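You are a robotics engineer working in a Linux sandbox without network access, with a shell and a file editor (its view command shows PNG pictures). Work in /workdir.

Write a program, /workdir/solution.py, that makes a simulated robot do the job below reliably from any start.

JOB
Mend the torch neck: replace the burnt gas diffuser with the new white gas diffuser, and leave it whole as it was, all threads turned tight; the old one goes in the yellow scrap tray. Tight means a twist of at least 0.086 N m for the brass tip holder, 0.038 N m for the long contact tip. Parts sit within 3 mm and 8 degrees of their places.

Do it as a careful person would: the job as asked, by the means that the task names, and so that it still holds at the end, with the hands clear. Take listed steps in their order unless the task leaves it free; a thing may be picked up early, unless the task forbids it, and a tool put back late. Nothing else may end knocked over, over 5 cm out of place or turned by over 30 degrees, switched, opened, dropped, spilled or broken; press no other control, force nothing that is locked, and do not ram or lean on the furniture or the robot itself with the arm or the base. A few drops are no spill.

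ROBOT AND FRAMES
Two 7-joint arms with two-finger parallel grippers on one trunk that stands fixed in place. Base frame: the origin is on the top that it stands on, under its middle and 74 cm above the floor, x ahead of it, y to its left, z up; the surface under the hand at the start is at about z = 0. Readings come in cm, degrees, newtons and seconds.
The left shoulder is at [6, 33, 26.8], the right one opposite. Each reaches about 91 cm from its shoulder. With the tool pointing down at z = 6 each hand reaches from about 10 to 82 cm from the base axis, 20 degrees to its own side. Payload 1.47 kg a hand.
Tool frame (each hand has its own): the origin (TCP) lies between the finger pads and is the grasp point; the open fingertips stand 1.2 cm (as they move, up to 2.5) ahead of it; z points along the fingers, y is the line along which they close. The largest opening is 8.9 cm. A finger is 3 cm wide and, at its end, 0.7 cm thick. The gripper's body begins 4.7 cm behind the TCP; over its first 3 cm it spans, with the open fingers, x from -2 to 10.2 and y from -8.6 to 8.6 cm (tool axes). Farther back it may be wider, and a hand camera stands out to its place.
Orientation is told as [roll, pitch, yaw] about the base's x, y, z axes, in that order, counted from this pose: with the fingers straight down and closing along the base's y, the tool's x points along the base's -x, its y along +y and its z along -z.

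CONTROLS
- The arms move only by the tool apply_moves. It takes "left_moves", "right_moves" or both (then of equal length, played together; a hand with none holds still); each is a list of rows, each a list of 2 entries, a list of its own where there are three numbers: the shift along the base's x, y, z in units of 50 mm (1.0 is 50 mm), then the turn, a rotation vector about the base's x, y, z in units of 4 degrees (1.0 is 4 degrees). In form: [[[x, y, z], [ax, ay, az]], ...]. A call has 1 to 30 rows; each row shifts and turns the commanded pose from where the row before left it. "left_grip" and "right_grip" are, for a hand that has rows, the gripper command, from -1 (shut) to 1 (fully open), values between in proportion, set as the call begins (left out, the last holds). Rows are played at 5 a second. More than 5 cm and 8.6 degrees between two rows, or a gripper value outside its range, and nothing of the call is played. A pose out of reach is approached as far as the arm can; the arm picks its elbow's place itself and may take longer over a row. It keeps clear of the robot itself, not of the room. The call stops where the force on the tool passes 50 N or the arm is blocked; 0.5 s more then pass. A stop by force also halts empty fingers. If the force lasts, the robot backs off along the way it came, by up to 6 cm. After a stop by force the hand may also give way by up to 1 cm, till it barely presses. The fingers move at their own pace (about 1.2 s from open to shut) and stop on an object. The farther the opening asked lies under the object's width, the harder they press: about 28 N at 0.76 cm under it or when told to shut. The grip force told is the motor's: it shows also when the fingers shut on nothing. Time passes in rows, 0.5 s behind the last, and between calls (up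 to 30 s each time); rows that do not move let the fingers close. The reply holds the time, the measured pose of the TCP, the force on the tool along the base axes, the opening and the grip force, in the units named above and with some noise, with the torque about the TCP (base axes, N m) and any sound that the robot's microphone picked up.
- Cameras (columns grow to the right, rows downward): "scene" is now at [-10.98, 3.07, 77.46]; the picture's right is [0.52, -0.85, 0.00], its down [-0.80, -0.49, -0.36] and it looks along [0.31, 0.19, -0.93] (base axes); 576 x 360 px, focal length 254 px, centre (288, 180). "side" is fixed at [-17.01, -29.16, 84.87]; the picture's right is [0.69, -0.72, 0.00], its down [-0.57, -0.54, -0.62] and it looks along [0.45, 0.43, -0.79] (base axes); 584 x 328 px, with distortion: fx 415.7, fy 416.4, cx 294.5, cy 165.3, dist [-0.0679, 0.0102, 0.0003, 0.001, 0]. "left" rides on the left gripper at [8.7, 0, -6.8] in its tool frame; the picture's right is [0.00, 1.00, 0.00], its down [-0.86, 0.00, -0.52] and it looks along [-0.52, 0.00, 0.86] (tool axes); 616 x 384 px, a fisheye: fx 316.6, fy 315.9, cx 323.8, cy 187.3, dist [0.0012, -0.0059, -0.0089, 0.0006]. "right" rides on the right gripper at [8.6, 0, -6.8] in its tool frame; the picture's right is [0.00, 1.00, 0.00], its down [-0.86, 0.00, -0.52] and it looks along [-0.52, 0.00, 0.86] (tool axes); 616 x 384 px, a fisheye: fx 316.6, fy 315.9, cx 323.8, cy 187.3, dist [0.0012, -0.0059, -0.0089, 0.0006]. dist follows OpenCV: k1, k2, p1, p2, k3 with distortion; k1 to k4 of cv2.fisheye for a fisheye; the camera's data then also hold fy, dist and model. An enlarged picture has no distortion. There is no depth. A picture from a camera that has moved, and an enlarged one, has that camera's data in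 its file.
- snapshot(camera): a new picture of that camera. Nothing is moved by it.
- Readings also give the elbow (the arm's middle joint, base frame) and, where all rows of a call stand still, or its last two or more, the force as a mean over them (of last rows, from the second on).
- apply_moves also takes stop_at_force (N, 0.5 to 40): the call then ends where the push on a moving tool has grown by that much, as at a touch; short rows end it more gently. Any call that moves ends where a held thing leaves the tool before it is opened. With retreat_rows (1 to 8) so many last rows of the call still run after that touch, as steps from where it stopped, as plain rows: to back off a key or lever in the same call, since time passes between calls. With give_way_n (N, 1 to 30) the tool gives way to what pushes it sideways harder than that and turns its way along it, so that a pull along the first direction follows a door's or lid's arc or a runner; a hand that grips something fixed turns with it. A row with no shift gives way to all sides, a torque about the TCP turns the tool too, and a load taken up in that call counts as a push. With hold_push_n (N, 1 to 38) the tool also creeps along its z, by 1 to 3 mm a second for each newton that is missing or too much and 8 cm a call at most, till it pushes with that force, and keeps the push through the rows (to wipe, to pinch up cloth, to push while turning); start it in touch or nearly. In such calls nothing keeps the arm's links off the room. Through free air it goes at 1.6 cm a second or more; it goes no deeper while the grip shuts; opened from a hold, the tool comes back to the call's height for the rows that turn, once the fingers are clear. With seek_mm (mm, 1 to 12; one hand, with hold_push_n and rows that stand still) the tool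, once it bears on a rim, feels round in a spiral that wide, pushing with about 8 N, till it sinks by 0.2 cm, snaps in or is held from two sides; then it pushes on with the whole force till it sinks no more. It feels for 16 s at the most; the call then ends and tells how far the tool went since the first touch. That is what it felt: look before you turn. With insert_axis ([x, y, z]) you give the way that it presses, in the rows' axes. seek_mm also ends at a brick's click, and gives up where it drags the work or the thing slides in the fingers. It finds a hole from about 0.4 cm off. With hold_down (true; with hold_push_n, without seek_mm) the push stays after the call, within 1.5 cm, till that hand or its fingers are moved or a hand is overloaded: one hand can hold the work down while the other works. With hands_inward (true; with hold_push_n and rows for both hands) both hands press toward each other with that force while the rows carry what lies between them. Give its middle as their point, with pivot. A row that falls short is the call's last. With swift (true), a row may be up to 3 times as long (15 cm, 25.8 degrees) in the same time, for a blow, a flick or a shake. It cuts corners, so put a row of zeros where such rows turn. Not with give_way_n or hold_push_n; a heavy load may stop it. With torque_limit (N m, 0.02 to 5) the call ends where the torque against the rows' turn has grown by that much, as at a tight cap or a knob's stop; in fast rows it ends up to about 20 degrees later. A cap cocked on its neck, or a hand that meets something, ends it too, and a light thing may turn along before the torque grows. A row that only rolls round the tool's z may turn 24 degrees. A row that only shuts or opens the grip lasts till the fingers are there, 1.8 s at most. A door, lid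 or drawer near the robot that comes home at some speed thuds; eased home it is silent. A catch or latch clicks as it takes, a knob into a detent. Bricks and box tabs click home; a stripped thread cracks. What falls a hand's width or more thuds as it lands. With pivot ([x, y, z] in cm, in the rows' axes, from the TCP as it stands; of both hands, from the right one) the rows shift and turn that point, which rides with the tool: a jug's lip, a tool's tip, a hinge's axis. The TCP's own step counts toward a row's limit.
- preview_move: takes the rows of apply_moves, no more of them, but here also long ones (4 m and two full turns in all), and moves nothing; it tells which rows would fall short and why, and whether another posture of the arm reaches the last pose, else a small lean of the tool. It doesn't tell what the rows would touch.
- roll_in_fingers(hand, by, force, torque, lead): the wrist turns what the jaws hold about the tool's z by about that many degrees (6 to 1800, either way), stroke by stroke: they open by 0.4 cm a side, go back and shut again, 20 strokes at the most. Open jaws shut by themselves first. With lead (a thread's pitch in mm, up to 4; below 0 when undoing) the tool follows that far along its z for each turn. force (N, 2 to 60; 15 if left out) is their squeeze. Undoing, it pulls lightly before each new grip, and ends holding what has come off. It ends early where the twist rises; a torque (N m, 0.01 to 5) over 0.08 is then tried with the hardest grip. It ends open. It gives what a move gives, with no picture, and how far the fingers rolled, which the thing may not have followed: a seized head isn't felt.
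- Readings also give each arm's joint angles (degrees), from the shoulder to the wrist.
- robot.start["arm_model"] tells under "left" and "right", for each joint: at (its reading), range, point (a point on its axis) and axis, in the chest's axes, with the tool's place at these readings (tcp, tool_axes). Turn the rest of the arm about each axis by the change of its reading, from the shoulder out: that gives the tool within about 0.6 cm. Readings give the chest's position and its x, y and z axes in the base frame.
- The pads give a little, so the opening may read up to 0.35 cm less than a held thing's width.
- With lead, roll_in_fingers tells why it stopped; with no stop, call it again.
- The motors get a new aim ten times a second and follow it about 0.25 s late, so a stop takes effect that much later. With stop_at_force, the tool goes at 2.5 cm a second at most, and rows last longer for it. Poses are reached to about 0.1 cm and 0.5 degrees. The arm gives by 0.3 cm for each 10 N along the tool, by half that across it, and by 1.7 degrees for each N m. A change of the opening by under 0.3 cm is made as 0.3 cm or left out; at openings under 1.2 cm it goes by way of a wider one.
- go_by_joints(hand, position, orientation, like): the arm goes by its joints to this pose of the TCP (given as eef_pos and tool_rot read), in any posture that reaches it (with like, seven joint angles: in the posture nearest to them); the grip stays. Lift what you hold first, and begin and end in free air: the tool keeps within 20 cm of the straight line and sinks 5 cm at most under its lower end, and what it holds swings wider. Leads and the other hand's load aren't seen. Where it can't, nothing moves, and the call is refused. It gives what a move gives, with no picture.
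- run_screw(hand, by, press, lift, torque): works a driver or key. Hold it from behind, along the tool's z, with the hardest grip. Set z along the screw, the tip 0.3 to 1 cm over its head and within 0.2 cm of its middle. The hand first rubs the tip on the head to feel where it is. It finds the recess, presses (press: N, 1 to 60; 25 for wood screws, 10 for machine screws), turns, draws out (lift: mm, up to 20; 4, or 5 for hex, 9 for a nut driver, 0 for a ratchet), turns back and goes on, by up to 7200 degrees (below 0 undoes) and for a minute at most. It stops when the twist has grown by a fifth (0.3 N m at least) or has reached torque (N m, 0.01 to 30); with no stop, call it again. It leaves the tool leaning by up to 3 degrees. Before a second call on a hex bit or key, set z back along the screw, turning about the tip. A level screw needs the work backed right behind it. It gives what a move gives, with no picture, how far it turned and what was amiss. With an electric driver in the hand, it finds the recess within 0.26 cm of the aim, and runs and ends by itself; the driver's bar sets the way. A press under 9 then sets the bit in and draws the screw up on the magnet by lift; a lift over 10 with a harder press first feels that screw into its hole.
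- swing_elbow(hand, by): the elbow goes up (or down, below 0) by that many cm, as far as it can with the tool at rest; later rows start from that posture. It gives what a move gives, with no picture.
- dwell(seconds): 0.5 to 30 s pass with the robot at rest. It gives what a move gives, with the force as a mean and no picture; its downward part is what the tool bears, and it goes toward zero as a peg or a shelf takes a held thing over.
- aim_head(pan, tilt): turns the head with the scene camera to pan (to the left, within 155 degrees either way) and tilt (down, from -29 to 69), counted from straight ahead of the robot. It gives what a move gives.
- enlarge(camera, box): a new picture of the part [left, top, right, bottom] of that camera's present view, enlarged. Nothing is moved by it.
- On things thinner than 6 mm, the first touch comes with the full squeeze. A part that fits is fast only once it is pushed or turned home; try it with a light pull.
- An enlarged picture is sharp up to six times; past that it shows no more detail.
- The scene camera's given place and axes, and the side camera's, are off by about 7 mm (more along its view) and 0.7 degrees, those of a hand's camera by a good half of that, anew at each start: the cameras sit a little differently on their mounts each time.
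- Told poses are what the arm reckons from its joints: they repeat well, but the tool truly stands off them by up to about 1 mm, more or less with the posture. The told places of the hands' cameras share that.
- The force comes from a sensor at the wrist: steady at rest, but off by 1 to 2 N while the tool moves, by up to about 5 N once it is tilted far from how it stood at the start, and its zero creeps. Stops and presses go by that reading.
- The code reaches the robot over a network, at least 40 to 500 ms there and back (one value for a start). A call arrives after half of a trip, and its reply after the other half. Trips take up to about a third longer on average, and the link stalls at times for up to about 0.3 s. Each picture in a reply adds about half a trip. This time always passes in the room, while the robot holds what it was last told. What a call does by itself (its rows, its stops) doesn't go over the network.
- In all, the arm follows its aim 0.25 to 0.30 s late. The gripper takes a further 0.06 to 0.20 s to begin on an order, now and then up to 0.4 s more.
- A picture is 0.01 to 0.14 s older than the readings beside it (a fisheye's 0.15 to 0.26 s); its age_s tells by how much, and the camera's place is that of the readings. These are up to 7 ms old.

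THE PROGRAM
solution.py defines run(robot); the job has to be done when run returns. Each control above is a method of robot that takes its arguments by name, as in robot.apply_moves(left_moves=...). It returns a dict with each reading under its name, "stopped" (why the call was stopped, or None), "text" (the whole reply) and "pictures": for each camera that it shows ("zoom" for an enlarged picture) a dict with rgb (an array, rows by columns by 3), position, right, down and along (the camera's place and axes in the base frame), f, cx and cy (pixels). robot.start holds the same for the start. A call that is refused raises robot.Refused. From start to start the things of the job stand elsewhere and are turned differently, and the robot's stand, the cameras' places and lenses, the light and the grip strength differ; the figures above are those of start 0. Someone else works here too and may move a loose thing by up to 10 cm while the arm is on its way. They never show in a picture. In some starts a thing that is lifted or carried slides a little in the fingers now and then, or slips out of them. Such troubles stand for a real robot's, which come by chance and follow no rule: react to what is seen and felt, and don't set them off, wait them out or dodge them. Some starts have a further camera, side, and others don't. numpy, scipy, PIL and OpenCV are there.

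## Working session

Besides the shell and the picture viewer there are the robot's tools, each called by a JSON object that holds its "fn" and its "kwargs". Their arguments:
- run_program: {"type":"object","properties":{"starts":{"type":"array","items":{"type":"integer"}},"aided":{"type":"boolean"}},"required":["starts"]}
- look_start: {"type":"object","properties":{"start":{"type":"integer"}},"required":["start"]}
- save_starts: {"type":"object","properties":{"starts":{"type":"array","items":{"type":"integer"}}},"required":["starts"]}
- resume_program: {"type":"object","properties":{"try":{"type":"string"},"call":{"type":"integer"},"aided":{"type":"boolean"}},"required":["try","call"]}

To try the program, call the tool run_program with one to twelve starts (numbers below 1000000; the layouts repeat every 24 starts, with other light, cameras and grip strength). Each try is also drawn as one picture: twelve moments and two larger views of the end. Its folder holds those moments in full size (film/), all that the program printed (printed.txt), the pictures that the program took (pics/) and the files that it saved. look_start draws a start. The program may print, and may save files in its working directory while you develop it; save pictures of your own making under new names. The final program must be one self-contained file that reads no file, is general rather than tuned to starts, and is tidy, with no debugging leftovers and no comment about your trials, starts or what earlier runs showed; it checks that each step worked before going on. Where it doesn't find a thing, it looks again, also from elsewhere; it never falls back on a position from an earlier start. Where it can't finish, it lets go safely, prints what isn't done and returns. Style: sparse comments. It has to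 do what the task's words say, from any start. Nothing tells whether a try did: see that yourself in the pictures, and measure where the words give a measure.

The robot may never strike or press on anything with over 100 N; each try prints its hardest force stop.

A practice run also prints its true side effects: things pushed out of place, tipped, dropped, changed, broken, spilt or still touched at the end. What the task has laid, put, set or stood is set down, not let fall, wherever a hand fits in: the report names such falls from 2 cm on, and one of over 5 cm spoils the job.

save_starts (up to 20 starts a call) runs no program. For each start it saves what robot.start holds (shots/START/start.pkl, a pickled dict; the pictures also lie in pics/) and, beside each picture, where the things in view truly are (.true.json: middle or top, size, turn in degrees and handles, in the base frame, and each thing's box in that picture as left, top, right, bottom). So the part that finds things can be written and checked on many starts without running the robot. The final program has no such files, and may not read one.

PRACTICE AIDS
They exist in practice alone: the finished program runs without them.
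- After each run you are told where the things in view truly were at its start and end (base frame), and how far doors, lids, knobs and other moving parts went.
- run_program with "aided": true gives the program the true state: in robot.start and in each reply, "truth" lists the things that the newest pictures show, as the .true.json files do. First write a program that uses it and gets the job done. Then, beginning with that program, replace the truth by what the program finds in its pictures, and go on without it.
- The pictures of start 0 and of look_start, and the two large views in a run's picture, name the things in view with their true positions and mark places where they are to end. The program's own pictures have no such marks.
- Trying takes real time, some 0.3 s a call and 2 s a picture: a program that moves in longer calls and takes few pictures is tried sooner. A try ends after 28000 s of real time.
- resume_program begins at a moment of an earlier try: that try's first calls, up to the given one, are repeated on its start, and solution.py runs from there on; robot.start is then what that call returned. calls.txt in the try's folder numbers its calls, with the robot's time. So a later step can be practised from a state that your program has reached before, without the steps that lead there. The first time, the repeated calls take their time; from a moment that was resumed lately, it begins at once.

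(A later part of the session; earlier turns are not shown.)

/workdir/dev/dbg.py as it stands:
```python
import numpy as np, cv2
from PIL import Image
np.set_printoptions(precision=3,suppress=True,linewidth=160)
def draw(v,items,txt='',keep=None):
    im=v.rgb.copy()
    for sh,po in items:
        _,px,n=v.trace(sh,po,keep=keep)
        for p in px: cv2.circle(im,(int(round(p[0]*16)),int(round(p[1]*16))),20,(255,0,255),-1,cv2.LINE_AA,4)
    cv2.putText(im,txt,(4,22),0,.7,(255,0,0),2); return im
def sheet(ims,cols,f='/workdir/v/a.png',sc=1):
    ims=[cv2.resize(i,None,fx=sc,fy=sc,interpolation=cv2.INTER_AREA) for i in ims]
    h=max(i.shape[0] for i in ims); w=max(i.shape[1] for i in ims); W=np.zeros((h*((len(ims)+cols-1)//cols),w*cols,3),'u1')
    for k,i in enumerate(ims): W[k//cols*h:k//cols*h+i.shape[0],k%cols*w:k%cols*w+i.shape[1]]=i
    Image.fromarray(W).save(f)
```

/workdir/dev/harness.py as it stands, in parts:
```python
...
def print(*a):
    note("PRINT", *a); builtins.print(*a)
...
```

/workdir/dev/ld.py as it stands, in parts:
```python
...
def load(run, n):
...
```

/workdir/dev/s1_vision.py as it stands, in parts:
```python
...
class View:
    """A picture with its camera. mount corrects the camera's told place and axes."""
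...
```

```bash
cd /workdir && sed -n 1,400p dev/s4_job.py
```

```text
Grasp = namedtuple("Grasp", "pos angles opening width")

STATIONS = [(34, -45), (28, -26), (22, -5), (23, 16)]
MORE_STATIONS = [(42, -55), (40, -30), (28, 5), (32, 28), (20, -50)]
TWISTS = (-90, -60, -120, -30, -150, 0, 30, 60, 90, 120, 150)
LEFT_AT_REST = dict(position=[34, 67, 39], orientation=[0, 0, -156], like=[45, -35, -68, 95, -32, 99, 0])
STAND_UP_PITCH = 60
TOUCH = 4.0
HOLDER_TIGHT, TIP_TIGHT = 0.086, 0.038


def is_standing(pose):
    return pose.axis[2] > 0.96


def is_lying(pose):
    return abs(pose.axis[2]) < 0.6


def twist_reached(stopped):
    """The twist in N m at which the fingers' strokes ended, or 0 if the thing turned freely."""
    told = re.search(r"([0-9.]+) N m", stopped)
    return float(told[1]) if told else 0.0


class Job:
    def __init__(self, robot):
        self.robot = robot
        self.hand = Hand(robot, "right")
        self.room = Room()
        self.mount = np.zeros(6)
        self.lens = None
        self.overview = []
        self.neck = None
        self.places = {}
        self.held = self.in_hand = None
        self.lost_at = None

    # Looking

    def look(self, points=None):
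        """The hand camera's whole picture, or an enlarged one round the points."""
        if points is None:
            picture = self.robot.snapshot(camera="right")["pictures"]["right"]
            self.lens = picture, self.hand.pos, self.hand.rot
            return View(picture, self.mount)
        picture, pos, rot = self.lens
        pixels = View(picture, self.mount).project((points - self.hand.pos) @ self.hand.rot @ rot.T + pos)
        size = np.array(picture["rgb"].shape[1::-1])
        half = int(np.clip(np.ptp(pixels, axis=0).max() / 2, 52, size[1] / 2))
        u, v = np.clip((pixels.min(0) + pixels.max(0)) / 2, half, size - half).astype(int).tolist()
        reply = self.robot.enlarge(camera="right", box=[u - half, v - half, u + half, v + half])
        return View(reply["pictures"]["zoom"], self.mount)

    def unhidden(self, view):
        return lambda points: ~self.hand.hides(points, view.origin)

    def visit(self, station):
        pos = np.array([*station, 32.0])
        angles = np.array([0, 25, self.hand.yaw_at(pos, -120)])
        if self.room.surroundings is not None:
            return self.travel(pos, angles)
        self.move([(self.hand.pos + UP * max(0, 32 - self.hand.pos[2]), self.hand.angles), (pos, angles)])
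        return True

    def survey(self):
        for station in STATIONS + MORE_STATIONS:
            self.visit(station)
            self.overview.append((station, self.look()))
            if len(self.overview) >= len(STATIONS) and self.room.survey([view for _, view in self.overview]):
                return
        raise Failure("cannot find the " + " or the ".join(s.name for s in self.room.slabs if s.centre is None))

    def relocate(self, slab):
        """Look from above whether the tray or the board is still where it was."""
        for station, _ in sorted(self.overview, key=lambda item: apart(item[0], slab.centre))[:3]:
            if self.visit(station) and slab.locate([self.look()]):
                return

    def calibrate(self):
        """Learn the neck's place and the camera's true mount from views of the nozzle's mouth."""
        top = NOZZLE.seat + NOZZLE.length
        mouth = Pose(self.room.plate.centre + (top - MOUTH.length) * UP, UP)
        self.places[NOZZLE] = Pose(self.room.plate.centre + NOZZLE.seat * UP, UP)
        sightings = []
        for offset, twist in (((0, 0, 14), -130), ((3, 5, 6), -130), ((3, -5, 6), -130), ((0, 0, 4.5), -140),
                              ((0, 0, 4.5), -50), ((0, 0, 4.5), 40), ((0, 0, 12), 40), ((0, 0, 4.5), -100)):
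            pos = mouth.foot + offset
            if not self.travel(pos, np.array([0, 0, self.hand.yaw_at(mouth.foot, twist)])):
                continue
            view = self.look(MOUTH.bounds(mouth, 1))
            seen, share = self.fit(view, MOUTH, [mouth], 2.0, (1, 1, 1, 0, 0, 0))
            note("cal", seen.foot, share)  # dbg
            if share > 0.7:
                sightings.append((view, view.axes @ (seen.foot - view.origin)))

        def misfit(x):
            errors = []
            for view, sight in sightings:
                view.remount(x[:6])
                error = sight - view.axes @ (np.r_[x[6:], mouth.foot[2]] - view.origin)
                errors.append(error - 0.7 * unit(sight) * (error @ unit(sight)))
            return np.r_[np.ravel(errors) / 0.02, x[:3] / 0.4, x[3:6] / 0.008]

        if len(sightings) < 4:
            raise Failure("cannot see the nozzle on the neck")
        fit = least_squares(misfit, np.r_[np.zeros(6), mouth.foot[:2]], loss="soft_l1")
        note("mount", fit.x, np.abs(fit.fun).max())  # dbg
        self.mount, self.neck = fit.x[:6], np.r_[fit.x[6:], 0]
        for _, view in self.overview:
            view.remount(self.mount)
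        self.room.survey([view for _, view in self.overview])
        self.room.plate.centre = self.neck.copy()
        self.places = {part: Pose(self.neck + part.seat * UP, UP) for part in (NOZZLE, HOLDER, WASHER, OLD)}
        self.places[NEW] = Pose(self.room.board.centre + self.room.board.height * UP, UP)

    def fit(self, view, shape, guesses, reach, slack, frame=np.eye(3)):
        """The best pose that lies within reach of one of the guesses, and its share of found edges."""
        keep = self.unhidden(view)
        starts = slide(view, shape, guesses, reach, keep)[:5] if reach else guesses
        fits = [refine([view], shape, pose, slack, frame, keep) for pose in starts]
        fits = [fit for fit in fits if fit[1] > 0.3 and right_colour(view, shape, fit[0])]
        return max(fits, key=lambda fit: fit[1], default=(guesses[0], 0.0))

    def recognise(self, view, part, point):
        """The part's likeliest pose near that point, in any attitude, and its share of found edges."""
        pixel, level = view.project(point), self.room.level(point)
        turns = np.arange(0, 180 if part.reversible else 360, 7.5 if part is NOZZLE else 12)
        guesses = [part.at(view.on_level(pixel, level + part.length / 2), way * UP)
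                   for way in ((1, -1) if part is NOZZLE else (1,))]
        guesses += [part.at(view.on_level(pixel, level + part.radius), heading(turn)) for turn in turns]
        pose, share = self.fit(view, part, guesses, 1.5 + part.length / 3, (0.4, 0.4, 0.7, 8, 8, 8))
        note("  recognise", part.name, point, pose, share)  # dbg
        taken = any(np.linalg.norm(other.middle(place) - part.middle(pose)) < 0.5
                    for other, place in self.places.items() if other is not part)
        return pose, 0.0 if taken else share

    def inspect(self, part, guess):
        """Take a close look at a part off the neck; gives its pose or None."""
        self.places[part] = guess
        middle = part.middle(guess)
        if not self.hover(middle, max(guess.foot[2], 2 * middle[2] - guess.foot[2]) + 5.5):
            return None
        view = self.look(part.bounds(guess, 1.5))
        if is_standing(guess) and abs(guess.foot[2] - self.room.level(middle)) < 0.1:
            pose, share = self.fit(view, part, [guess], 1.2, (0.3, 0.3, 0.02, 0, 0, 0))
            note("  inspect", part.name, pose.foot, share)  # dbg
            if share > 0.55:
                return pose
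        pose, share = self.recognise(view, part, middle)
        if share < 0.45:
            return None
        self.places[part] = pose
        twist = self.hand.twist
        if not self.hover(part.middle(pose), self.hand.pos[2], [t for t in TWISTS if abs(t - twist) > 50]):
            return pose if share > 0.6 else None
        views = [view, self.look(part.bounds(pose, 1))]
        pose, share = refine(views, part, pose, (0.5, 0.5, 0.5, 10, 10, 10), rough=0.3)
        note("  two views", part.name, pose, share)  # dbg
        if part.reversible and pose.axis[2] < 0:
            pose = part.at(part.middle(pose), -pose.axis)
        if pose.axis[2] > 0.997:
            pose = part.at(part.middle(pose), UP)
        return pose if share > 0.4 else None

    def over_neck(self, height):
        if not self.travel(self.neck + height * UP, self.neck_angles()):
            raise Failure("cannot reach the neck")

    def neck_angles(self):
        return np.array([0, 0, self.hand.yaw_at(self.neck, -110)])

    @staticmethod
    def neck_top(part):
        """The height of what the part has to pass over on the neck."""
        return HOLDER.seat + HOLDER.length if part is NOZZLE else STUD_TOP

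    def on_neck(self, pose):
        return apart(pose.foot, self.neck) < 1 and pose.foot[2] > 6

    def spot_on_neck(self, part):
        """The part's pose on the neck, seated or riding higher, or None."""
        self.over_neck(max([STUD_TOP] + [pose.foot[2] + p.length for p, pose in self.places.items()
                                         if self.on_neck(pose)] + [part.seat + part.length]) + 4.6)
        view = self.look(part.bounds(Pose(self.neck + (part.seat + 1) * UP, UP), 1))
        play = 0.03 + 0.012 * part.length
        fits = [refine([view], part, Pose(self.neck + z * UP, UP), (play, play, 0.2, 4, 4, 0),
                       keep=self.unhidden(view), rough=0.25)
                for z in np.arange(part.seat, self.neck_top(part), 0.3)]
        fits = [(pose, share) for pose, share in fits
                if share > 0.45 and apart(pose.foot, self.neck) < 0.35 and right_colour(view, part, pose)]
        pose, share = max(fits, key=lambda fit: fit[1], default=(None, 0))
        note("  on neck", part.name, pose and pose.foot - self.neck - part.seat * UP, pose and pose.axis, share)  # dbg
        return pose

    def sight_neck(self):
        """Bring the neck's place up to date for the arm's present posture."""
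        shape = HOLDER if HOLDER in self.places and self.on_neck(self.places[HOLDER]) else NECK
        guess = Pose(self.neck + (HOLDER.seat * UP if shape is HOLDER else 0), UP)
        view = self.look(self.neck + np.outer((5.5, 14.5 if shape is HOLDER else 12), UP))
        pose, share = self.fit(view, shape, [guess], 0, (0.1, 0.1, 0.03, 0, 0, 0))
        note("  neck", pose.foot - guess.foot, share)  # dbg
        if share > 0.35 and apart(pose.foot, self.neck) < 0.25:
            self.neck = pose.foot * (1, 1, 0)

    def sight_held(self):
        """Measure how the part sits in the fingers now, as it may have slid."""
        part, pose, rot = self.held, self.held_pose(), self.hand.rot
        view = self.look(part.bounds(Pose(pose.foot - 0.4 * UP, pose.axis), 0.4))
        best, share = self.fit(view, part, [pose], 0, (0.1, 0.05, 0.06, 0.3, 1, 0), rot)
        guesses = [part.at(part.middle(pose) - drop * UP, Rot.from_rotvec(lean * rot[:, 1], degrees=True).apply(pose.axis))
                   for drop in np.arange(0, 0.8 + part.length / 4, 0.3) for lean in (-12, -6, 0, 6, 12)]
        slid, slid_share = self.fit(view, part, guesses, 0.5, (0.3, 0.05, 0.3, 0.3, 6, 0), rot)
        note("  held", part.name, (best.foot - pose.foot) @ rot, best.axis @ rot, share, "|", (slid.foot - pose.foot) @ rot, slid.axis @ rot, slid_share)  # dbg
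        if slid_share > share + 0.06:
            best, share = slid, slid_share
        if share > 0.35:
            self.take_in(part, best)
        else:
            self.move([(self.hand.pos, self.hand.angles)])
        check_held(self)  # dbg
        return share > 0.35

    def find(self, part):
        """Where the part is: where it was last seen, else wherever the room looks changed."""
        last = self.places.get(part)
        near = self.lost_at if last is None else last.foot
        pose = None
        if last is not None and not self.on_neck(last):
            pose = self.inspect(part, last)
        elif apart(near, self.neck) < 3:
            pose = self.spot_on_neck(part)
        for stations in (self.overview, self.overview[::-1]):
            if pose is None:
                pose = self.search(part, near, stations)
        if pose is None:
            pose = self.spot_on_neck(part)
        if pose is None:
            raise Failure(f"cannot find the {part.name}")
        self.places[part] = pose
        check_found(part, pose)  # dbg
        return pose

    def search(self, part, near, stations):
        note("search", part.name, near)  # dbg
        self.places.pop(part, None)
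        self.move([(self.hand.pos + UP * max(0, 20 - self.hand.pos[2]), self.hand.angles)])
        self.hand.grip(FULL_OPENING)
        for station, before in sorted(stations, key=lambda item: apart(item[0], near)):
            if not self.visit(station):
                continue
            view = self.look()
            points = [view.on_level(pixel, 1.0) for pixel in changes(before, view)]
            points.sort(key=lambda p: apart(p, near) + 4 * height_at(self.room.surroundings, p))
            note(" candidates", np.round(points, 1).tolist())  # dbg
            guesses = []
            for point in [p for p in points if height_at(self.room.surroundings, p) < WALL][:10]:
                close = self.look(part.bounds(part.at(point, UP), 2 + part.length / 2))
                guesses.append(self.recognise(close, part, point))
                if guesses[-1][1] > 0.7:
                    break
            for guess, share in sorted(guesses, key=lambda item: -item[1]):
                pose = share > 0.42 and self.inspect(part, guess)
                if pose:
                    return pose
                self.places.pop(part, None)
        return None

    # Moving

    def held_pose(self):
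        rot = self.hand.rot
        return Pose(self.hand.pos + rot @ self.in_hand.foot, rot @ self.in_hand.axis)

    def take_in(self, part, pose):
        rot = self.hand.rot
        self.places.pop(part, None)
        self.held, self.in_hand = part, Pose((pose.foot - self.hand.pos) @ rot, pose.axis @ rot)

    def check_hold(self, stopped=""):
        if self.held and ("left the tool" in stopped or self.hand.opening < 0.4):
            part, self.lost_at, self.held = self.held, self.held_pose().foot, None
            raise Setback(f"the {part.name} slipped out of the fingers")
        return stopped

    def move(self, way, **options):
        return self.check_hold(self.hand.follow(way, **options))

    def shift(self, by, **options):
        return self.check_hold(self.hand.shift(by, **options))

    def body(self, opening=None):
        """Points of the hand and of what it holds, in the tool frame."""
        opening = self.hand.opening if opening is None else opening
        points = hull(opening, opening)
        if not self.held:
            return points
        load = self.held.bounds(self.in_hand)
        return np.vstack([points, load, load + max(0, self.sag() - self.held.radius) * UP])

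    def sag(self):
        """How far the held part could slide on toward the fingertips and still be held."""
        back = self.in_hand.foot[2] + min(0, self.held.length * self.in_hand.axis[2])
        return max(0, fingertip(self.hand.opening) - back - 0.3)

    @staticmethod
    def lowest(relief, points, pos, angles):
        """The least height of the TCP at which the points clear the relief."""
        offsets = points @ rotation(angles).T
        return (height_at(relief, pos + offsets) - offsets[:, 2]).max()

    def route(self, pos, angles):
        """A way to that pose over everything in the room, or None. Loads are carried low."""
        hand = self.hand
        count = int(max(apart(pos, hand.pos) / 2.5, np.linalg.norm(angles - hand.angles) / 8)) + 2
        points, turns = np.linspace(hand.pos, pos, count), np.linspace(hand.angles, angles, count)
        out = apart(points, hand.base)
        points[:, :2] += ((points - hand.base) * np.maximum(0, min(out[0], out[-1], 26) / out - 1)[:, None])[:, :2]
        relief, body = cv2.dilate(self.room.relief(self.places), disc(1.25)), self.body()
        floor = np.array([self.lowest(relief, body, p, a) for p, a in zip(points, turns)]) + 1.5
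        floor = np.max([floor, np.r_[floor[1:], 0], np.r_[0, floor[:-1]]], 0)
        floor = np.minimum(np.maximum.accumulate(floor), np.maximum.accumulate(floor[::-1])[::-1])
        if floor.max() > 45:
            return None
        points[:, 2] = floor if self.held and apart(pos, hand.pos) > 8 else np.maximum(points[:, 2], floor)
        points[0, 2] = max(points[0, 2], hand.pos[2])
        points[-1, 2] = max(points[-1, 2], pos[2])
        return list(zip(points, turns)) + [(pos, angles)]

    def travel(self, pos, angles, then=()):
        """Go there if that pose, and those to follow, are in reach."""
        if self.hand.is_at(pos, angles, 0.3):
            return True
        way = self.route(pos, angles)
        if way is None or not self.hand.reaches(way + list(then)):
            note("  no way to", pos, angles, way is None)  # dbg
            return False
        stopped = self.move(way)
        if not stopped and not self.hand.is_at(pos, angles, 0.4):
            stopped = self.move(way[-1:]) if self.hand.is_at(pos, angles, 1.5) else "short"
        if stopped:
            note("!!! travel stopped", stopped, pos, angles, self.hand.pos, self.hand.angles)  # dbg
            self.shift(3 * UP)
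        elif self.hand.read("elbow")[2] < 48 and not angles[:2].any():
            self.check_hold(self.hand.raise_elbow())
        return not stopped

    def hover(self, point, height, twists=TWISTS):
        """Bring the camera over a point, at least that high."""
        relief, body = cv2.dilate(self.room.relief(self.places), disc(1.0)), self.body()
        options = []
        for pitch in (0, 25, -20):
            for twist in twists:
                angles = np.array([0, pitch, self.hand.yaw_at(point, twist)])
                pos = point - rotation(angles)[:, 2] * (height - point[2])
                rise = max(0, self.lowest(relief, body, pos, angles) + 1 - pos[2])
                cramp = max(0, 25 - apart(pos - 25 * rotation(angles)[:, 2], self.hand.base))
                cost = rise + 2 * cramp + abs(pitch) / 5 + abs(twist + 90) / 100 + abs(twist - self.hand.twist) / 80
                options.append((cost, pos + rise * UP, angles))
        options.sort(key=lambda option: option[0])
        return any(self.travel(pos, angles) for cost, pos, angles in options if cost < 35)

    # Taking and leaving parts off the neck

    def grasps(self, part, pose, turn_up):
        """Ways to take the part that leave the hand clear of everything else, best first."""
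        relief = cv2.dilate(self.room.relief({p: q for p, q in self.places.items() if p is not part}), disc(0.25))
        lying, middle = is_lying(pose), part.middle(pose)
        nominal = self.hand.yaw_at(middle, -90)
        if lying:
            yaws = bearing(pose.axis) + np.arange(0, 360, 90)
            yaws = nominal + 90 - (nominal + 90 - yaws) % 360
        else:
            yaws = nominal + np.arange(60, -255, -15)
        options = []
        for yaw in yaws:
            along = pose.axis @ heading(yaw)
            by_ends = lying and abs(along) < 0.4
            if not lying and abs(pose.axis @ heading(yaw + 90)) > 0.2:
                continue
            for pitch in (0, 25, -30, STAND_UP_PITCH):
                place = part.at(middle, -pose.axis) if part.reversible and lying and along < 0 else pose
                rights = turn_up and (pitch == -30 and pose.axis[2] < -0.6 or pitch == STAND_UP_PITCH
                                      and lying and not by_ends and place.axis @ heading(yaw) > 0)
                if pitch == STAND_UP_PITCH and not rights:
                    continue
                angles, sine = np.array([0, pitch, yaw]), np.sin(np.radians(pitch))
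                if lying:
                    height = part.length / 2 if by_ends else part.turn if rights else part.hold
                    anchor = place.foot + height * place.axis
                    width = part.length if by_ends else part.width(min(height, part.length - 0.1))
                    low, spare = anchor[2] - 1.0, 0.7
                else:
                    anchor = middle + (pose.foot - middle) * np.sign(pose.axis[2]) + part.pinch * pose.axis * np.sign(pose.axis[2])
                    width, low, spare = 2 * part.radius, anchor[2], 0.18 + part.length / 8
                tip = anchor * (1, 1, 0) - 1.45 * sine * heading(yaw) + (low + 1.5 * abs(sine)) * UP
                pos = tip - rotation(angles)[:, 2] * fingertip(width)
                for play in (1.4, 0.7):
```

```bash
cd /workdir && sed -n 400,760p dev/s4_job.py
```

```text
                for play in (1.4, 0.7):
                    opening = min(width + play, FULL_OPENING)
                    points = np.vstack([hull(opening, width), hull(width, width)])
                    rise = max(0, self.lowest(relief, points, pos, angles) + 0.1 - pos[2])
                    if rise <= spare:
                        tight = self.lowest(cv2.dilate(relief, disc(0.5)), points, pos, angles) > pos[2] + spare
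                        cost = (rise + 3 * tight + (play < 1) + 6 * by_ends + (-8 if rights else abs(pitch) / 5)
                                + abs(yaw - nominal) / 120)
                        options.append((cost, Grasp(pos + rise * UP, angles, opening, width)))
                        if not tight:
                            break
        return [grasp for _, grasp in sorted(options, key=lambda option: option[0])]

    def pick(self, part, turn_up):
        """Take the part from where it was just seen."""
        pose = self.places[part]
        top = max(pose.foot[2], (pose.foot + part.length * pose.axis)[2]) + part.radius * is_lying(pose)
        for grasp in self.grasps(part, pose, turn_up)[:50]:
            above = grasp.pos + max(3.0, top + 1.5 - (hull(grasp.width, grasp.width) @ rotation(grasp.angles).T + grasp.pos)[:, 2].min()) * UP
            if abs(self.hand.opening - grasp.opening) > 0.3:
                self.hand.grip(grasp.opening)
            if not self.travel(above, grasp.angles, then=[(grasp.pos, grasp.angles)]):
                continue
            seen = self.confirm(part, pose, 0.5)
            pos = grasp.pos + (part.middle(seen) - part.middle(pose)) * (1, 1, 0)
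            self.hand.settle(pos * (1, 1, 0) + above[2] * UP, grasp.angles)
            if self.move([(pos, grasp.angles)], step=0.5, stop_at_force=TOUCH) or not self.hand.settle(pos, grasp.angles):
                note("  descent stopped", self.hand.pos - pos, self.hand.read("contact_force"))  # dbg
                self.shift((above[2] - self.hand.pos[2]) * UP)
                self.confirm(part, seen, 0.15)
                continue
            self.close_on(part, self.confirm(part, seen, 0.25), grasp.width)
            self.shift(2.5 * UP, step=0.6)
            return
        raise Setback(f"found no way to take the {part.name}")

    def confirm(self, part, pose, within):
        """The part's pose from a fresh look; a setback if it is no longer there."""
        view = self.look(part.bounds(pose, 0.6))
        slack = (0.15, 0.15, 0.02, 0, 0, 0 if is_standing(pose) else 3)
        seen, share = self.fit(view, part, [pose], within if within > 0.3 else 0, slack)
        note("  confirm", part.name, seen.foot - pose.foot, share)  # dbg
        if share < 0.33 or apart(part.middle(seen), part.middle(pose)) > within:
            raise Setback(f"the {part.name} has been moved")
        return seen

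    def close_on(self, part, pose, width):
        self.hand.grip(0)
        note("  closed", part.name, self.hand.opening, self.hand.read("contact_force"))  # dbg
        if not 0.4 < self.hand.opening < width + 0.5:
            raise Setback(f"the fingers missed the {part.name}")
        across = self.hand.rot[:, 1]
        self.take_in(part, part.at(part.middle(pose) - across * ((part.middle(pose) - self.hand.pos) @ across), pose.axis))

    def lean_in_hand(self):
        """The held part's tilt from upright while the fingers point down."""
        return np.degrees(np.arctan2(-self.in_hand.axis[0], -self.in_hand.axis[2]))

    def tool_for(self, point, angles):
        """The TCP's place at which the held part's lowest point rests on that point's level."""
        part, rot = self.held, rotation(angles)
        axis = rot @ self.in_hand.axis
        below = max(r * np.hypot(*axis[:2]) - (h - part.length / 2) * axis[2] for r, h in part.wall)
        return point + below * UP - rot @ part.middle(self.in_hand)

    def attitudes(self):
        """Pitches of the tool that would set the held part down, the most useful first."""
        if abs(self.in_hand.axis[1]) > 0.7:
            return [0.0]
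        tilts = (0, 180, 90, -90) if self.held.reversible else (0, 90, -90, 180)
        pitches = [(tilt - self.lean_in_hand() + 180) % 360 - 180 for tilt in tilts]
        return [float(np.clip(p, -33, 63)) for p in pitches if -42 < p < 70]

    def free_spots(self):
        """Reachable places on the mat, those with the most room round them first."""
        room = cv2.distanceTransform((self.room.relief(self.places) == 0).astype(np.uint8), cv2.DIST_L2, 5) * CELL
        out = apart(GRID, self.hand.base)
        merit = np.minimum(room, 13) - 0.04 * apart(GRID, self.neck) - 99 * ((out < 32) | (out > 52) | (GRID[..., 0] < 20))
        for _ in range(6):
            spot = GRID[np.unravel_index(merit.argmax(), merit.shape)]
            merit[apart(GRID, spot) < 6] = -99
            yield spot

    def park(self):
        """Set the held part down on the free mat: upright if it can be, else ready to be stood up."""
        relief = cv2.dilate(self.room.relief(self.places), disc(1.5))
        for pitch in self.attitudes():
            axis = rotation([0, pitch, 0]) @ self.in_hand.axis
            for spot in self.free_spots():
                for twist in sorted(TWISTS, key=lambda t: abs(t + 60 if pitch > 40 else t + 90))[:7]:
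                    yaw = self.hand.yaw_at(spot, twist)
                    if abs(axis[2]) < 0.6 and pitch < 40:
                        ready = self.hand.yaw_at(spot, twist + 30)
                        if self.lowest(relief, hull(3, 3), spot, [0, STAND_UP_PITCH, ready]) > 3.2:
                            continue
                        yaw = self.hand.yaw_at(spot, -180) - (self.hand.yaw_at(spot, -180) - ready + bearing(axis)) % 360
                    if self.set_down(spot, np.array([0, pitch, yaw]), relief):
                        return
        raise Failure(f"no room to set the {self.held.name} down")

    def set_down(self, point, angles, relief):
        part, opening = self.held, min(self.hand.opening + 1.4, FULL_OPENING)
        pos = self.tool_for(point, angles)
        rise = max(0, self.lowest(relief, hull(opening, self.hand.opening), pos, angles) + 0.1 - pos[2])
        if rise > 1.4 or not self.travel(pos + max(rise + 2, self.sag() + 0.7) * UP, angles, then=[(pos + rise * UP, angles)]):
            return False
        self.sight_held()
        pos = self.tool_for(point, angles)
        for _ in range(2):
            self.move([(pos * (0, 0, 1) + self.hand.pos * (1, 1, 0) - 0.4 * UP, angles)], step=0.25, stop_at_force=3)
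            if self.hand.pos[2] < pos[2] + rise + 0.4:
                break
        else:
            self.shift(3 * UP)
            return False
        note("  set down", part.name, self.hand.pos - pos, self.hand.read("contact_force"))  # dbg
        self.ease()
        pose = self.held_pose()
        if abs(pose.axis[2]) > 0.96:
            pose = Pose(part.middle(pose) * (1, 1, 0) + (point[2] + part.length * (pose.axis[2] < 0 and not part.reversible)) * UP,
                        UP if part.reversible else UP * np.sign(pose.axis[2]))
        self.let_go(pose)
        return True

    def ease(self):
        """Take the push off what the held part rests on."""
        self.shift(0.03 * max(0.0, self.hand.read("contact_force")[2] - 2) * UP)

    def let_go(self, pose):
        part, self.held = self.held, None
        self.places[part] = pose
        self.hand.grip(self.hand.opening + 1.4)
        top = max(pose.foot[2], (pose.foot + part.length * pose.axis)[2]) + part.radius * is_lying(pose)
        self.shift((max(top, STUD_TOP * self.on_neck(pose)) + 5.5 - self.hand.pos[2]) * UP, step=1.5)

    # Work at the neck

    def straddle(self, part, height, width):
        """Lower the open fingers round the neck until their tips are at that height."""
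        self.hand.grip(width + 1.4)
        pos, angles = self.neck + (height + fingertip(width)) * UP, self.neck_angles()
        self.hand.settle(self.neck + self.hand.pos[2] * UP, angles)
        if self.move([(pos, angles)], step=0.5, stop_at_force=TOUCH + 1) or not self.hand.settle(pos, angles):
            raise Setback(f"cannot get the fingers round the {part.name}")

    def take_off(self, part):
        pose = self.places[part]
        if part is HOLDER:
            self.unscrew()
        else:
            self.straddle(part, pose.foot[2] + part.pinch, 2 * part.radius)
            self.close_on(part, pose, 2 * part.radius)
        if self.shift((self.neck_top(part) + 1.8 - self.held_pose().foot[2]) * UP, step=0.6, stop_at_force=35):
            note("!!! stuck", self.hand.reading["stopped"])  # dbg
            self.let_go(self.held_pose())
            raise Setback(f"the {part.name} does not come off")

    def roll(self, **arguments):
        stopped = self.hand.call("roll_in_fingers", hand="right", **arguments)
        note("  roll", stopped, self.hand.pos - self.neck, self.hand.angles, self.hand.opening, self.hand.reading["text"].split("\n")[-1])  # dbg
        return stopped

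    def unscrew(self):
        for squeeze in (30, 30, 40, 60, 60, 60):
            pose = self.places[HOLDER]
            self.straddle(HOLDER, pose.foot[2] + HOLDER.pinch, 2 * HOLDER.radius)
            rest = self.hand.pos[2] - pose.foot[2]
            if "still held" in self.roll(by=-1800, force=squeeze, lead=-1.25):
                self.hand.grip(0)
                self.take_in(HOLDER, Pose(self.hand.pos + rest * self.hand.rot[:, 2], -self.hand.rot[:, 2]))
                self.check_hold()
                return
            self.stand_off()
            if not self.on_neck(self.find(HOLDER)):
                raise Setback("the tip holder fell off the neck")
        raise Failure("the tip holder does not come loose")

    def stand_off(self):
        """Open the fingers and leave the neck upward."""
        self.hand.grip(max(3.0, self.hand.opening))
        self.shift(max(0.0, 19.5 - self.hand.pos[2]) * UP, step=1.5)

    def put_on(self, part):
        """Lower the held part over the neck until it bears, and say how high its foot is then."""
        top, goal = self.neck_top(part), part.seat + 0.4 * (part is HOLDER)
        push = 28 if part is NOZZLE else 5

        def aim(height):
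            angles = self.neck_angles() - (0, self.lean_in_hand(), 0)
            return self.neck + height * UP - rotation(angles) @ self.in_hand.foot, angles

        if not self.travel(*aim(top + max(2, self.sag() + 0.7))):
            raise Failure("cannot reach the neck")
        for _ in range(3):
            self.sight_held()
            if abs(self.lean_in_hand()) > 15:
                self.park()
                raise Setback(f"the {part.name} has turned in the fingers")
            if not self.hand.is_at(*aim(top + 2), 0.5):
                self.move([aim(top + 2)], step=1.0)
            self.sight_neck()
            self.move([aim(top + 0.4)], step=1.0)
            self.hand.settle(*aim(top + 0.4))
            for _ in range(4):
                before = self.held_pose().foot[2]
                light = part is NOZZLE and before > goal + 1.8
                self.shift((goal + (1.5 if light else -0.2 - 0.03 * push) - before) * UP, step=0.3,
                           stop_at_force=6 if light else push)
                height, force = self.held_pose().foot[2], self.hand.read("contact_force")
                note("  lowered", part.name, round(height - goal, 2), force, self.hand.reading["stopped"])  # dbg
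                if height < goal + 0.12:
                    return
                if np.hypot(*force[:2]) > 1:
                    self.shift(force * (0.02, 0.02, 0))
            self.shift((top + 2 - self.held_pose().foot[2]) * UP, step=0.6)
        self.park()
        raise Setback(f"the {part.name} does not go on")

    def fit_part(self, part):
        self.put_on(part)
        self.ease()
        self.let_go(self.held_pose())
        pose = self.find(part)
        if not self.on_neck(pose) or pose.foot[2] > part.seat + 0.25:
            raise Setback(f"the {part.name} is not seated")

    def screw_on(self, part):
        self.put_on(part)
        self.ease()
        self.places[part] = self.held_pose()
        centred = np.hypot(*self.in_hand.foot[:2]) < 0.06 and abs(self.lean_in_hand()) < 1.5
        self.held = None
        for _ in range(5):
            if not centred:
                self.stand_off()
                pose = self.find(part)
                if not self.on_neck(pose):
                    break
                self.straddle(part, pose.foot[2] + part.pinch, 2 * part.radius)
            centred = False
            if twist_reached(self.roll(by=1800, force=20, lead=1.25)) > 1.4 * HOLDER_TIGHT:
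                self.stand_off()
                pose = self.find(part)
                if self.on_neck(pose) and pose.foot[2] < part.seat + 0.1:
                    return
                break
        raise Setback("the tip holder is not screwed home")

    def tighten_tip(self):
        """Twist the contact tip till the fingers slip on it, and feel how much that takes."""
        for attempt in range(10):
            self.over_neck(19.5)
            self.straddle(HOLDER, HOLDER.seat + 1.9, 1.0)
            if attempt > 1:
                self.roll(by=360, force=30, lead=1.0)
            idle = self.hand.read("wrist_torque")[2]
            self.hand.grip(0)
            self.hand.play([[[0, 0, 0], [0, 0, -3]]] * (3 + attempt % 3))
            twist = self.hand.read("wrist_torque")[2] - idle
            note("  tip twist", twist, self.hand.opening)  # dbg
            self.stand_off()
            if twist > 1.15 * TIP_TIGHT:
                return
        raise Failure("the contact tip does not come tight")

    def scrap(self, part):
        tray, relief = self.room.tray, cv2.dilate(self.room.relief(self.places), disc(0.5))
        outward = unit((tray.centre - self.hand.base) * (1, 1, 0))
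        near = np.clip(22 - apart(tray.centre, self.hand.base), 0, 2.5)
        pitches = sorted(self.attitudes(), key=abs)[:1]
        for lean in (0, 12, 25):
            for twist in TWISTS:
                point = tray.centre + near * outward + 0.4 * UP
                if self.set_down(point, np.array([0, pitches[0] + lean, self.hand.yaw_at(point, twist)]), relief):
                    if not self.in_tray(part):
                        raise Setback(f"the {part.name} is not in the tray")
                    return
        raise Failure("cannot reach into the tray")

    def in_tray(self, part):
        self.relocate(self.room.tray)
        middle = part.middle(self.find(part))
        return self.room.tray.inset(middle) > 0.5 and middle[2] < 2.2

    def put_aside(self, part):
        self.park()
        self.find(part)

    # The steps

    def take(self, part, upright):
        for _ in range(5):
            pose = self.find(part)
            if self.on_neck(pose):
                return self.take_off(part)
            self.pick(part, turn_up=upright)
            if not upright or (abs(self.lean_in_hand()) < 8 and abs(self.in_hand.axis[1]) < 0.2):
                return
            self.park()
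        raise Setback(f"the {part.name} does not stay upright")

    def handle(self, part, deliver, upright=False):
        for _ in range(8):
            try:
                self.take(part, upright)
                deliver(part)
                return
            except Setback as setback:
                print(f"Trying again: {setback}.")
                self.hand.grip(min(self.hand.opening + 1.0, 2 * part.radius + 1.4) if self.hand.opening > 0.4 else 2 * part.radius + 1.4)
                self.shift(max(3.0, 19.5 - self.hand.pos[2]) * UP, step=1.5)
        raise Failure(f"too many setbacks with the {part.name}")

    def prepare(self):
        """The left arm leans out of the way; the right one does the work."""
        left, rest = Hand(self.robot, "left"), np.array(LEFT_AT_REST["position"], float)
        left.follow([(left.pos + UP * max(0, rest[2] - left.pos[2]), left.angles),
                     (rest, np.array([0, 0, left.yaw_at(rest, left.twist)]))])
        with suppress(self.robot.Refused):
            left.call("go_by_joints", hand="left", **LEFT_AT_REST)
        note("left", left.read("joint angles"), left.reading["time_s"])  # dbg
        self.hand.reading = left.reading
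        self.survey()
        self.calibrate()

    def steps(self):
        return [("find the neck, the tray and the spares board", self.prepare),
                ("pull off the nozzle", lambda: self.handle(NOZZLE, self.put_aside)),
                ("unscrew the tip holder", lambda: self.handle(HOLDER, self.put_aside)),
                ("lift off the washer", lambda: self.handle(WASHER, self.put_aside)),
                ("put the burnt diffuser in the tray", lambda: self.handle(OLD, self.scrap)),
                ("fit the new diffuser", lambda: self.handle(NEW, self.fit_part, upright=True)),
                ("fit the washer", lambda: self.handle(WASHER, self.fit_part, upright=True)),
                ("screw the tip holder tight", lambda: self.handle(HOLDER, self.screw_on, upright=True)),
                ("turn the contact tip tight", self.tighten_tip),
                ("push on the nozzle", lambda: self.handle(NOZZLE, self.fit_part, upright=True))]

    def withdraw(self):
        if self.held:
            try:
                self.park()
            except (Failure, Setback):
                self.held = None
        self.hand.shift(max(0.0, 30 - self.hand.pos[2]) * UP)


def run(robot):
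    robot = spy(robot)  # dbg
    job = Job(robot)
    steps = job.steps()
    for number, (name, step) in enumerate(steps):
        note("==", name, job.hand.reading["time_s"])  # dbg
        try:
            step()
        except (Failure, Setback, robot.Refused) as trouble:
            print(f"Stopped: {trouble}. Not done: {'; '.join(name for name, _ in steps[number:])}.")
            break
    else:
        print("Done: the new diffuser is in the neck and the burnt one in the tray.")
    job.withdraw()
    final_report(job)  # dbg
```

```bash
cd /workdir && cat dev/harness.py build.py dev/ld.py dev/t1.py dev/ed.py lg.sh; cat dev/t3.py
```

```text
import pickle, builtins, random, traceback
np.set_printoptions(precision=3, suppress=True, linewidth=200)
TRUTH = {}
NAMES = {"nozzle": "push-on nozzle", "tip holder": "brass tip holder", "washer": "red insulating washer",
         "burnt diffuser": "burnt gas diffuser", "new diffuser": "white gas diffuser"}
STATE = dict(pics=0, drops=0, t=0)
def fmt(a):
    if isinstance(a, Pose): return f"{a.foot.round(2)}^{a.axis.round(2)}"
    return f"{a:.2f}" if isinstance(a, (float, np.floating)) else str(a)
def note(*a):
    line = " ".join(map(fmt, a))
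    with open("log.txt", "a") as f: f.write(f"[{STATE['pics']:3d}] " + line + "\n")
    if line.startswith("!!!"): builtins.print(line[:200])
def print(*a):
    note("PRINT", *a); builtins.print(*a)
class Spy:
    def __init__(s, robot):
        s.r = robot; s.start = robot.start; s.Refused = robot.Refused; s.last = robot.start
        s.rng = random.Random(); s.armed = None; s.seen = set()
    def __getattr__(s, name):
        def call(**kw):
            if name == "apply_moves" and DROP: 
                r = s.maybe_drop(kw)
                if r: return r
            r = getattr(s.r, name)(**kw)
            if "right_eef_pos" in r: s.last = r
            for t in r.get("truth") or []: TRUTH[t["name"]] = t
            if name in ("snapshot", "enlarge"): STATE["pics"] += 1
            heard = [l for l in r.get("text", "").split("\n") if l.startswith("heard")]
            if heard: note("   ", heard)
            if name == "swing_elbow": note("   elbow", r[kw["hand"] + "_elbow"], r[kw["hand"] + "_joint angles"])
            return r
        return call
    def maybe_drop(s, kw):
        rows, job = kw.get("right_moves"), STATE.get("job")
        if not rows or len(rows) < 6 or job is None or not job.held or "stop_at_force" in kw: return None
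        if STATE["drops"] >= MAXDROPS or s.rng.random() > DROP.get(job.held.name, 0): return None
        k = s.rng.randrange(1, len(rows) - 1); STATE["drops"] += 1
        r = s.r.apply_moves(right_moves=rows[:k])
        if r["stopped"]: return r
        s.r.apply_moves(right_moves=rows[k:k + 2], right_grip=float((r["right_grip_width"] + .7) / 4.45 - 1))
        r = s.r.apply_moves(right_moves=[STILL], right_grip=-1)
        note("INJECTED DROP", job.held.name, r["right_eef_pos"], r["right_grip_width"])
        return r
def spy(robot):
    s = Spy(robot); init = Job.__init__
    def hook(self, r): init(self, r); STATE["job"] = self
    Job.__init__ = hook
    return s
def true_foot(part):
    t = TRUTH.get(NAMES[part.name])
    return t
def check_held(job):
    t = true_foot(job.held)
    if t:
        p = job.held_pose(); c = p.foot + p.axis * (0.8 if job.held is HOLDER else job.held.length / 2)
        note("   held-vs-truth", (c - t["centre"]).round(2), "tilt", t["tilt"], round(float(job.lean_in_hand()), 1))
def check_found(part, pose):
    t = true_foot(part)
    if t:
        c = pose.foot + pose.axis * (0.8 if part is HOLDER else part.length / 2); e = c - t["centre"]
        tilt = np.degrees(np.arccos(np.clip(pose.axis[2], -1, 1)))
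        note("!!! FOUND WRONG" if np.linalg.norm(e) > .35 else "   found", part.name, t["centre"], e.round(2), "tilt", t["tilt"], round(tilt))
def final_report(job):
    job.visit((24, job.neck[1] - 8)) if job.neck is not None else None
    job.look()
    if "torch neck stand" in TRUTH:
        S = np.array(TRUTH["torch neck stand"]["centre"]); out = []
        for n, z in (("push-on nozzle", 10.5), ("brass tip holder", 11.1), ("long contact tip", 12.85), ("red insulating washer", 10), ("white gas diffuser", 8.7)):
            t = TRUTH[n]; e = np.array(t["centre"]) - [S[0], S[1], z]
            if np.abs(e).max() > .11 or 2 < t["tilt"] < 178: out.append((n, e.round(1).tolist(), t["tilt"]))
        d = np.array(TRUTH["burnt gas diffuser"]["centre"]) - TRUTH["yellow scrap tray"]["centre"]
        print("CHECK", out or "ok", d.round(1), "t", job.hand.reading["time_s"], "pics", STATE["pics"], "drops", STATE["drops"])
_look = Job.look
def look(self, points=None):
    view = _look(self, points)
    with open("looks.pkl", "ab") as f:
        pickle.dump(dict(n=STATE["pics"], pos=self.hand.pos, rot=self.hand.rot, opening=self.hand.opening, mount=self.mount, neck=self.neck,
                         truth={k: (v["centre"], v["tilt"], v["yaw"]) for k, v in TRUTH.items() if k in NAMES.values()}), f)
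    return view
Job.look = look
import sys,re
mode=sys.argv[1] if len(sys.argv)>1 else 'dev'
src=''.join(open(f'dev/{n}.py').read() for n in('s1_vision','s2_room','s3_hand','s4_job'))
if mode=='final':
    src=''.join(l for l in src.splitlines(True) if not l.rstrip().endswith('# dbg'))
else:
    src+=open('dev/harness.py').read()+'\nDROP=%s\nMAXDROPS=%s\n'%(sys.argv[2] if len(sys.argv)>2 else '{}',sys.argv[3] if len(sys.argv)>3 else 3)
    if len(sys.argv)>4: src+=open(sys.argv[4]).read()
open('solution.py','w').write(src); compile(src,'solution.py','exec'); print(len(src.splitlines()),'lines')
import sys, glob, json, pickle, re, numpy as np
sys.path[:0] = ['/workdir', '/workdir/dev']
from PIL import Image
import solution as S
from dbg import draw, sheet
S.note = lambda *a: None
class FakeHand(S.Hand):
    def __init__(s, m): s.m = m
    pos = property(lambda s: s.m['pos']); rot = property(lambda s: s.m['rot']); opening = property(lambda s: s.m['opening'])
def metas(run):
    out = {}
    try:
        with open(f'/workdir/runs/{run}/looks.pkl', 'rb') as f:
            while True:
                m = pickle.load(f); out[m['n']] = m
    except (EOFError, FileNotFoundError): pass
    return out
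def load(run, n):
    fs = sorted((f for f in glob.glob(f'/workdir/runs/{run}/pics/*.png') if '/000_' not in f), key=lambda f: int(f.split('/')[-1].split('_')[0]))
    f = fs[n - 1]; p = json.load(open(f[:-3] + 'json')); p['rgb'] = np.array(Image.open(f).convert('RGB')); p['position'] = np.array(p['position'])
    m = metas(run).get(n)
    if m is None:
        x = np.array(re.search(r'mount \[(.*)\]', open(f'/workdir/runs/{run}/log.txt').read())[1].split(), float)
        m = dict(mount=x[:6], neck=np.r_[x[6:], 0], pos=np.array([0, 0, 99.]), rot=S.rotation([0, 0, 0]), opening=8)
    job = S.Job.__new__(S.Job); job.hand = FakeHand(m); job.neck = m['neck']; job.places = {}; job.mount = m['mount']
    return S.View(p, m['mount']), job, m
from ld import *
ims=[]
for a in sys.argv[2:]:
    run,n=a.split(':'); n=int(n); run=run if '_' in run else last.split('_')[0]+'_start'+run; last=run
    v,j,m=load(run,n); items=[]
    for l in open(f'runs/{run}/log.txt'):
        k=re.match(r'\[ *%d\] +(recognise|two views) ([a-z ]+?) (?:\[.*?\] )?\[([^\]]*)\]\^\[([^\]]*)\] ([0-9.]+)'%n,l)
        if k:
            P={p.name:p for p in(S.NOZZLE,S.HOLDER,S.WASHER,S.OLD,S.NEW)}
            items=[(P[k[2]],S.Pose(np.array(k[3].split(),float),S.unit(np.array(k[4].split(),float))))]; sh=k[5]
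    ims.append(draw(v,items,f'{run[4:]} {n} {sh if items else ""}'))
sheet(ims,int(sys.argv[1]),sc=float(__import__('os').environ.get('SC',.6)))
class Ed:
    def __init__(s, p): s.p = '/workdir/dev/' + p; s.s = open(s.p).read()
    def sub(s, a, b, n=1):
        assert s.s.count(a) == n, (s.s.count(a), a)
        s.s = s.s.replace(a, b); s.save(); return s
    def between(s, a, b, new):
        assert s.s.count(a) == 1, (s.s.count(a), a)
        i = s.s.index(a); j = s.s.index(b, i + 1); s.s = s.s[:i] + new + s.s[j:]; s.save(); return s
    def save(s): open(s.p, 'w').write(s.s)
#!/bin/bash
# usage: lg.sh RUN [from-regex] [to-regex]
f=runs/$1/log.txt
sed -n "/${2:-==}/,/${3:-CHECK}/p" $f | grep -v "colour\|held-vs\|^\[ *[0-9]*\] slab\|^\[ *[0-9]*\] cal " | sed 's/stopped in row.*force on the tool changed.*/touch/; s/  */ /g' | cut -c1-${W:-150}
from ld import *
import cv2
rows=[];ims=[]
for s in range(84):
    d=pickle.load(open(f'shots/{s}/start.pkl','rb')); v=S.View(d['pictures']['right'],np.zeros(6))
    d0=json.load(open(f'shots/{s%24}/pics/000_right.true.json'))
    light=np.log(cv2.GaussianBlur(v.rgb.astype(np.float32),(0,0),1)+4); tint=light[...,[0,2,1]]-light[...,1:2]*np.float32([1,1,0])
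    # mat: between the bases
    pts=np.array([[x,y,0] for x in np.arange(8,16,.5) for y in np.arange(-15,15,.5)]); px=v.project(pts); px=px[v.shows(px)]
    mat=np.median(v.sample(tint,px[None])[0],0)
    rows.append((s,*mat,v.grain,v.focal[0])); ims.append(v.rgb)
R=np.array(rows); print(R.min(0),R.max(0),R.mean(0),R.std(0),sep='\n')
pick=[]
for c in(1,2,3,4): o=np.argsort(R[:,c]); print(c,R[o[:4],0],R[o[:4],c],R[o[-4:],0],R[o[-4:],c]); pick+=[o[0],o[1],o[-1],o[-2]]
for i in pick: cv2.putText(ims[i],str(i),(5,40),0,1.3,(255,0,255),3)
sheet([ims[i] for i in pick],4,sc=.55)
```

```bash
cd /workdir && cat > dev/t3.py <<'E'
from ld import *
import cv2
rows=[];ims=[]
for s in range(84):
    d=pickle.load(open(f'shots/{s}/start.pkl','rb')); v=S.View(d['pictures']['right'],np.zeros(6))
    light=np.log(cv2.GaussianBlur(v.rgb.astype(np.float32),(0,0),1)+4); tint=light[...,[0,2,1]]-light[...,1:2]*np.float32([1,1,0])
    t=tint.reshape(-1,3); g=t[(t[:,0]<0.1)&(t[:,2]<5.2)]
    H,xe,ye=np.histogram2d(t[:,0],t[:,1],bins=[np.arange(-1,1,.02)]*2); H=cv2.GaussianBlur(H,(0,0),1)
    pk=[]
    for k in range(3):
        i,j=np.unravel_index(H.argmax(),H.shape); sel=(abs(t[:,0]-xe[i]-.01)<.04)&(abs(t[:,1]-ye[j]-.01)<.04)
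        pk.append((*np.median(t[sel],0),sel.mean())); H[max(0,i-4):i+5,max(0,j-4):j+5]=0
    pk=np.array(pk); m=pk[pk[:,0].argmin()] if 0 else pk[np.argmin(pk[:,0]+pk[:,1]+ (pk[:,3]<.03)*9)]
    rows.append((s,*m,v.grain,v.focal[0])); ims.append(v.rgb)
R=np.array(rows); print(R.min(0),R.max(0),R.mean(0),R.std(0),sep='\n')
pick=[]
for c in(1,2,3,5): o=np.argsort(R[:,c]); print(c,R[o[:4],0],R[o[:4],c],R[o[-4:],0],R[o[-4:],c]); pick+=[o[0],o[1],o[-1],o[-2]]
for i in pick: cv2.putText(ims[i],str(i),(5,40),0,1.3,(255,0,255),3)
sheet([ims[i] for i in pick],4,sc=.55)
E
python3 dev/t3.py
```

```text
[  0.     -0.309  -0.225   4.621   0.172   0.329 316.6  ]
[ 83.     -0.033  -0.039   4.978   0.424   0.884 316.6  ]
[ 41.5    -0.213  -0.116   4.757   0.303   0.554 316.6  ]
[24.247  0.033  0.023  0.074  0.049  0.121  0.   ]
1 [72. 39.  3. 73.] [-0.309 -0.279 -0.255 -0.253] [69. 21. 41. 25.] [-0.166 -0.145 -0.137 -0.033]
2 [25. 41. 21.  4.] [-0.225 -0.183 -0.154 -0.153] [39. 20. 16. 72.] [-0.079 -0.074 -0.067 -0.039]
3 [62. 12. 60. 41.] [4.621 4.621 4.623 4.623] [14. 83. 39.  3.] [4.902 4.916 4.954 4.978]
5 [ 5. 71. 29. 23.] [0.329 0.343 0.346 0.375] [69. 64. 62. 30.] [0.763 0.843 0.85  0.884]
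```

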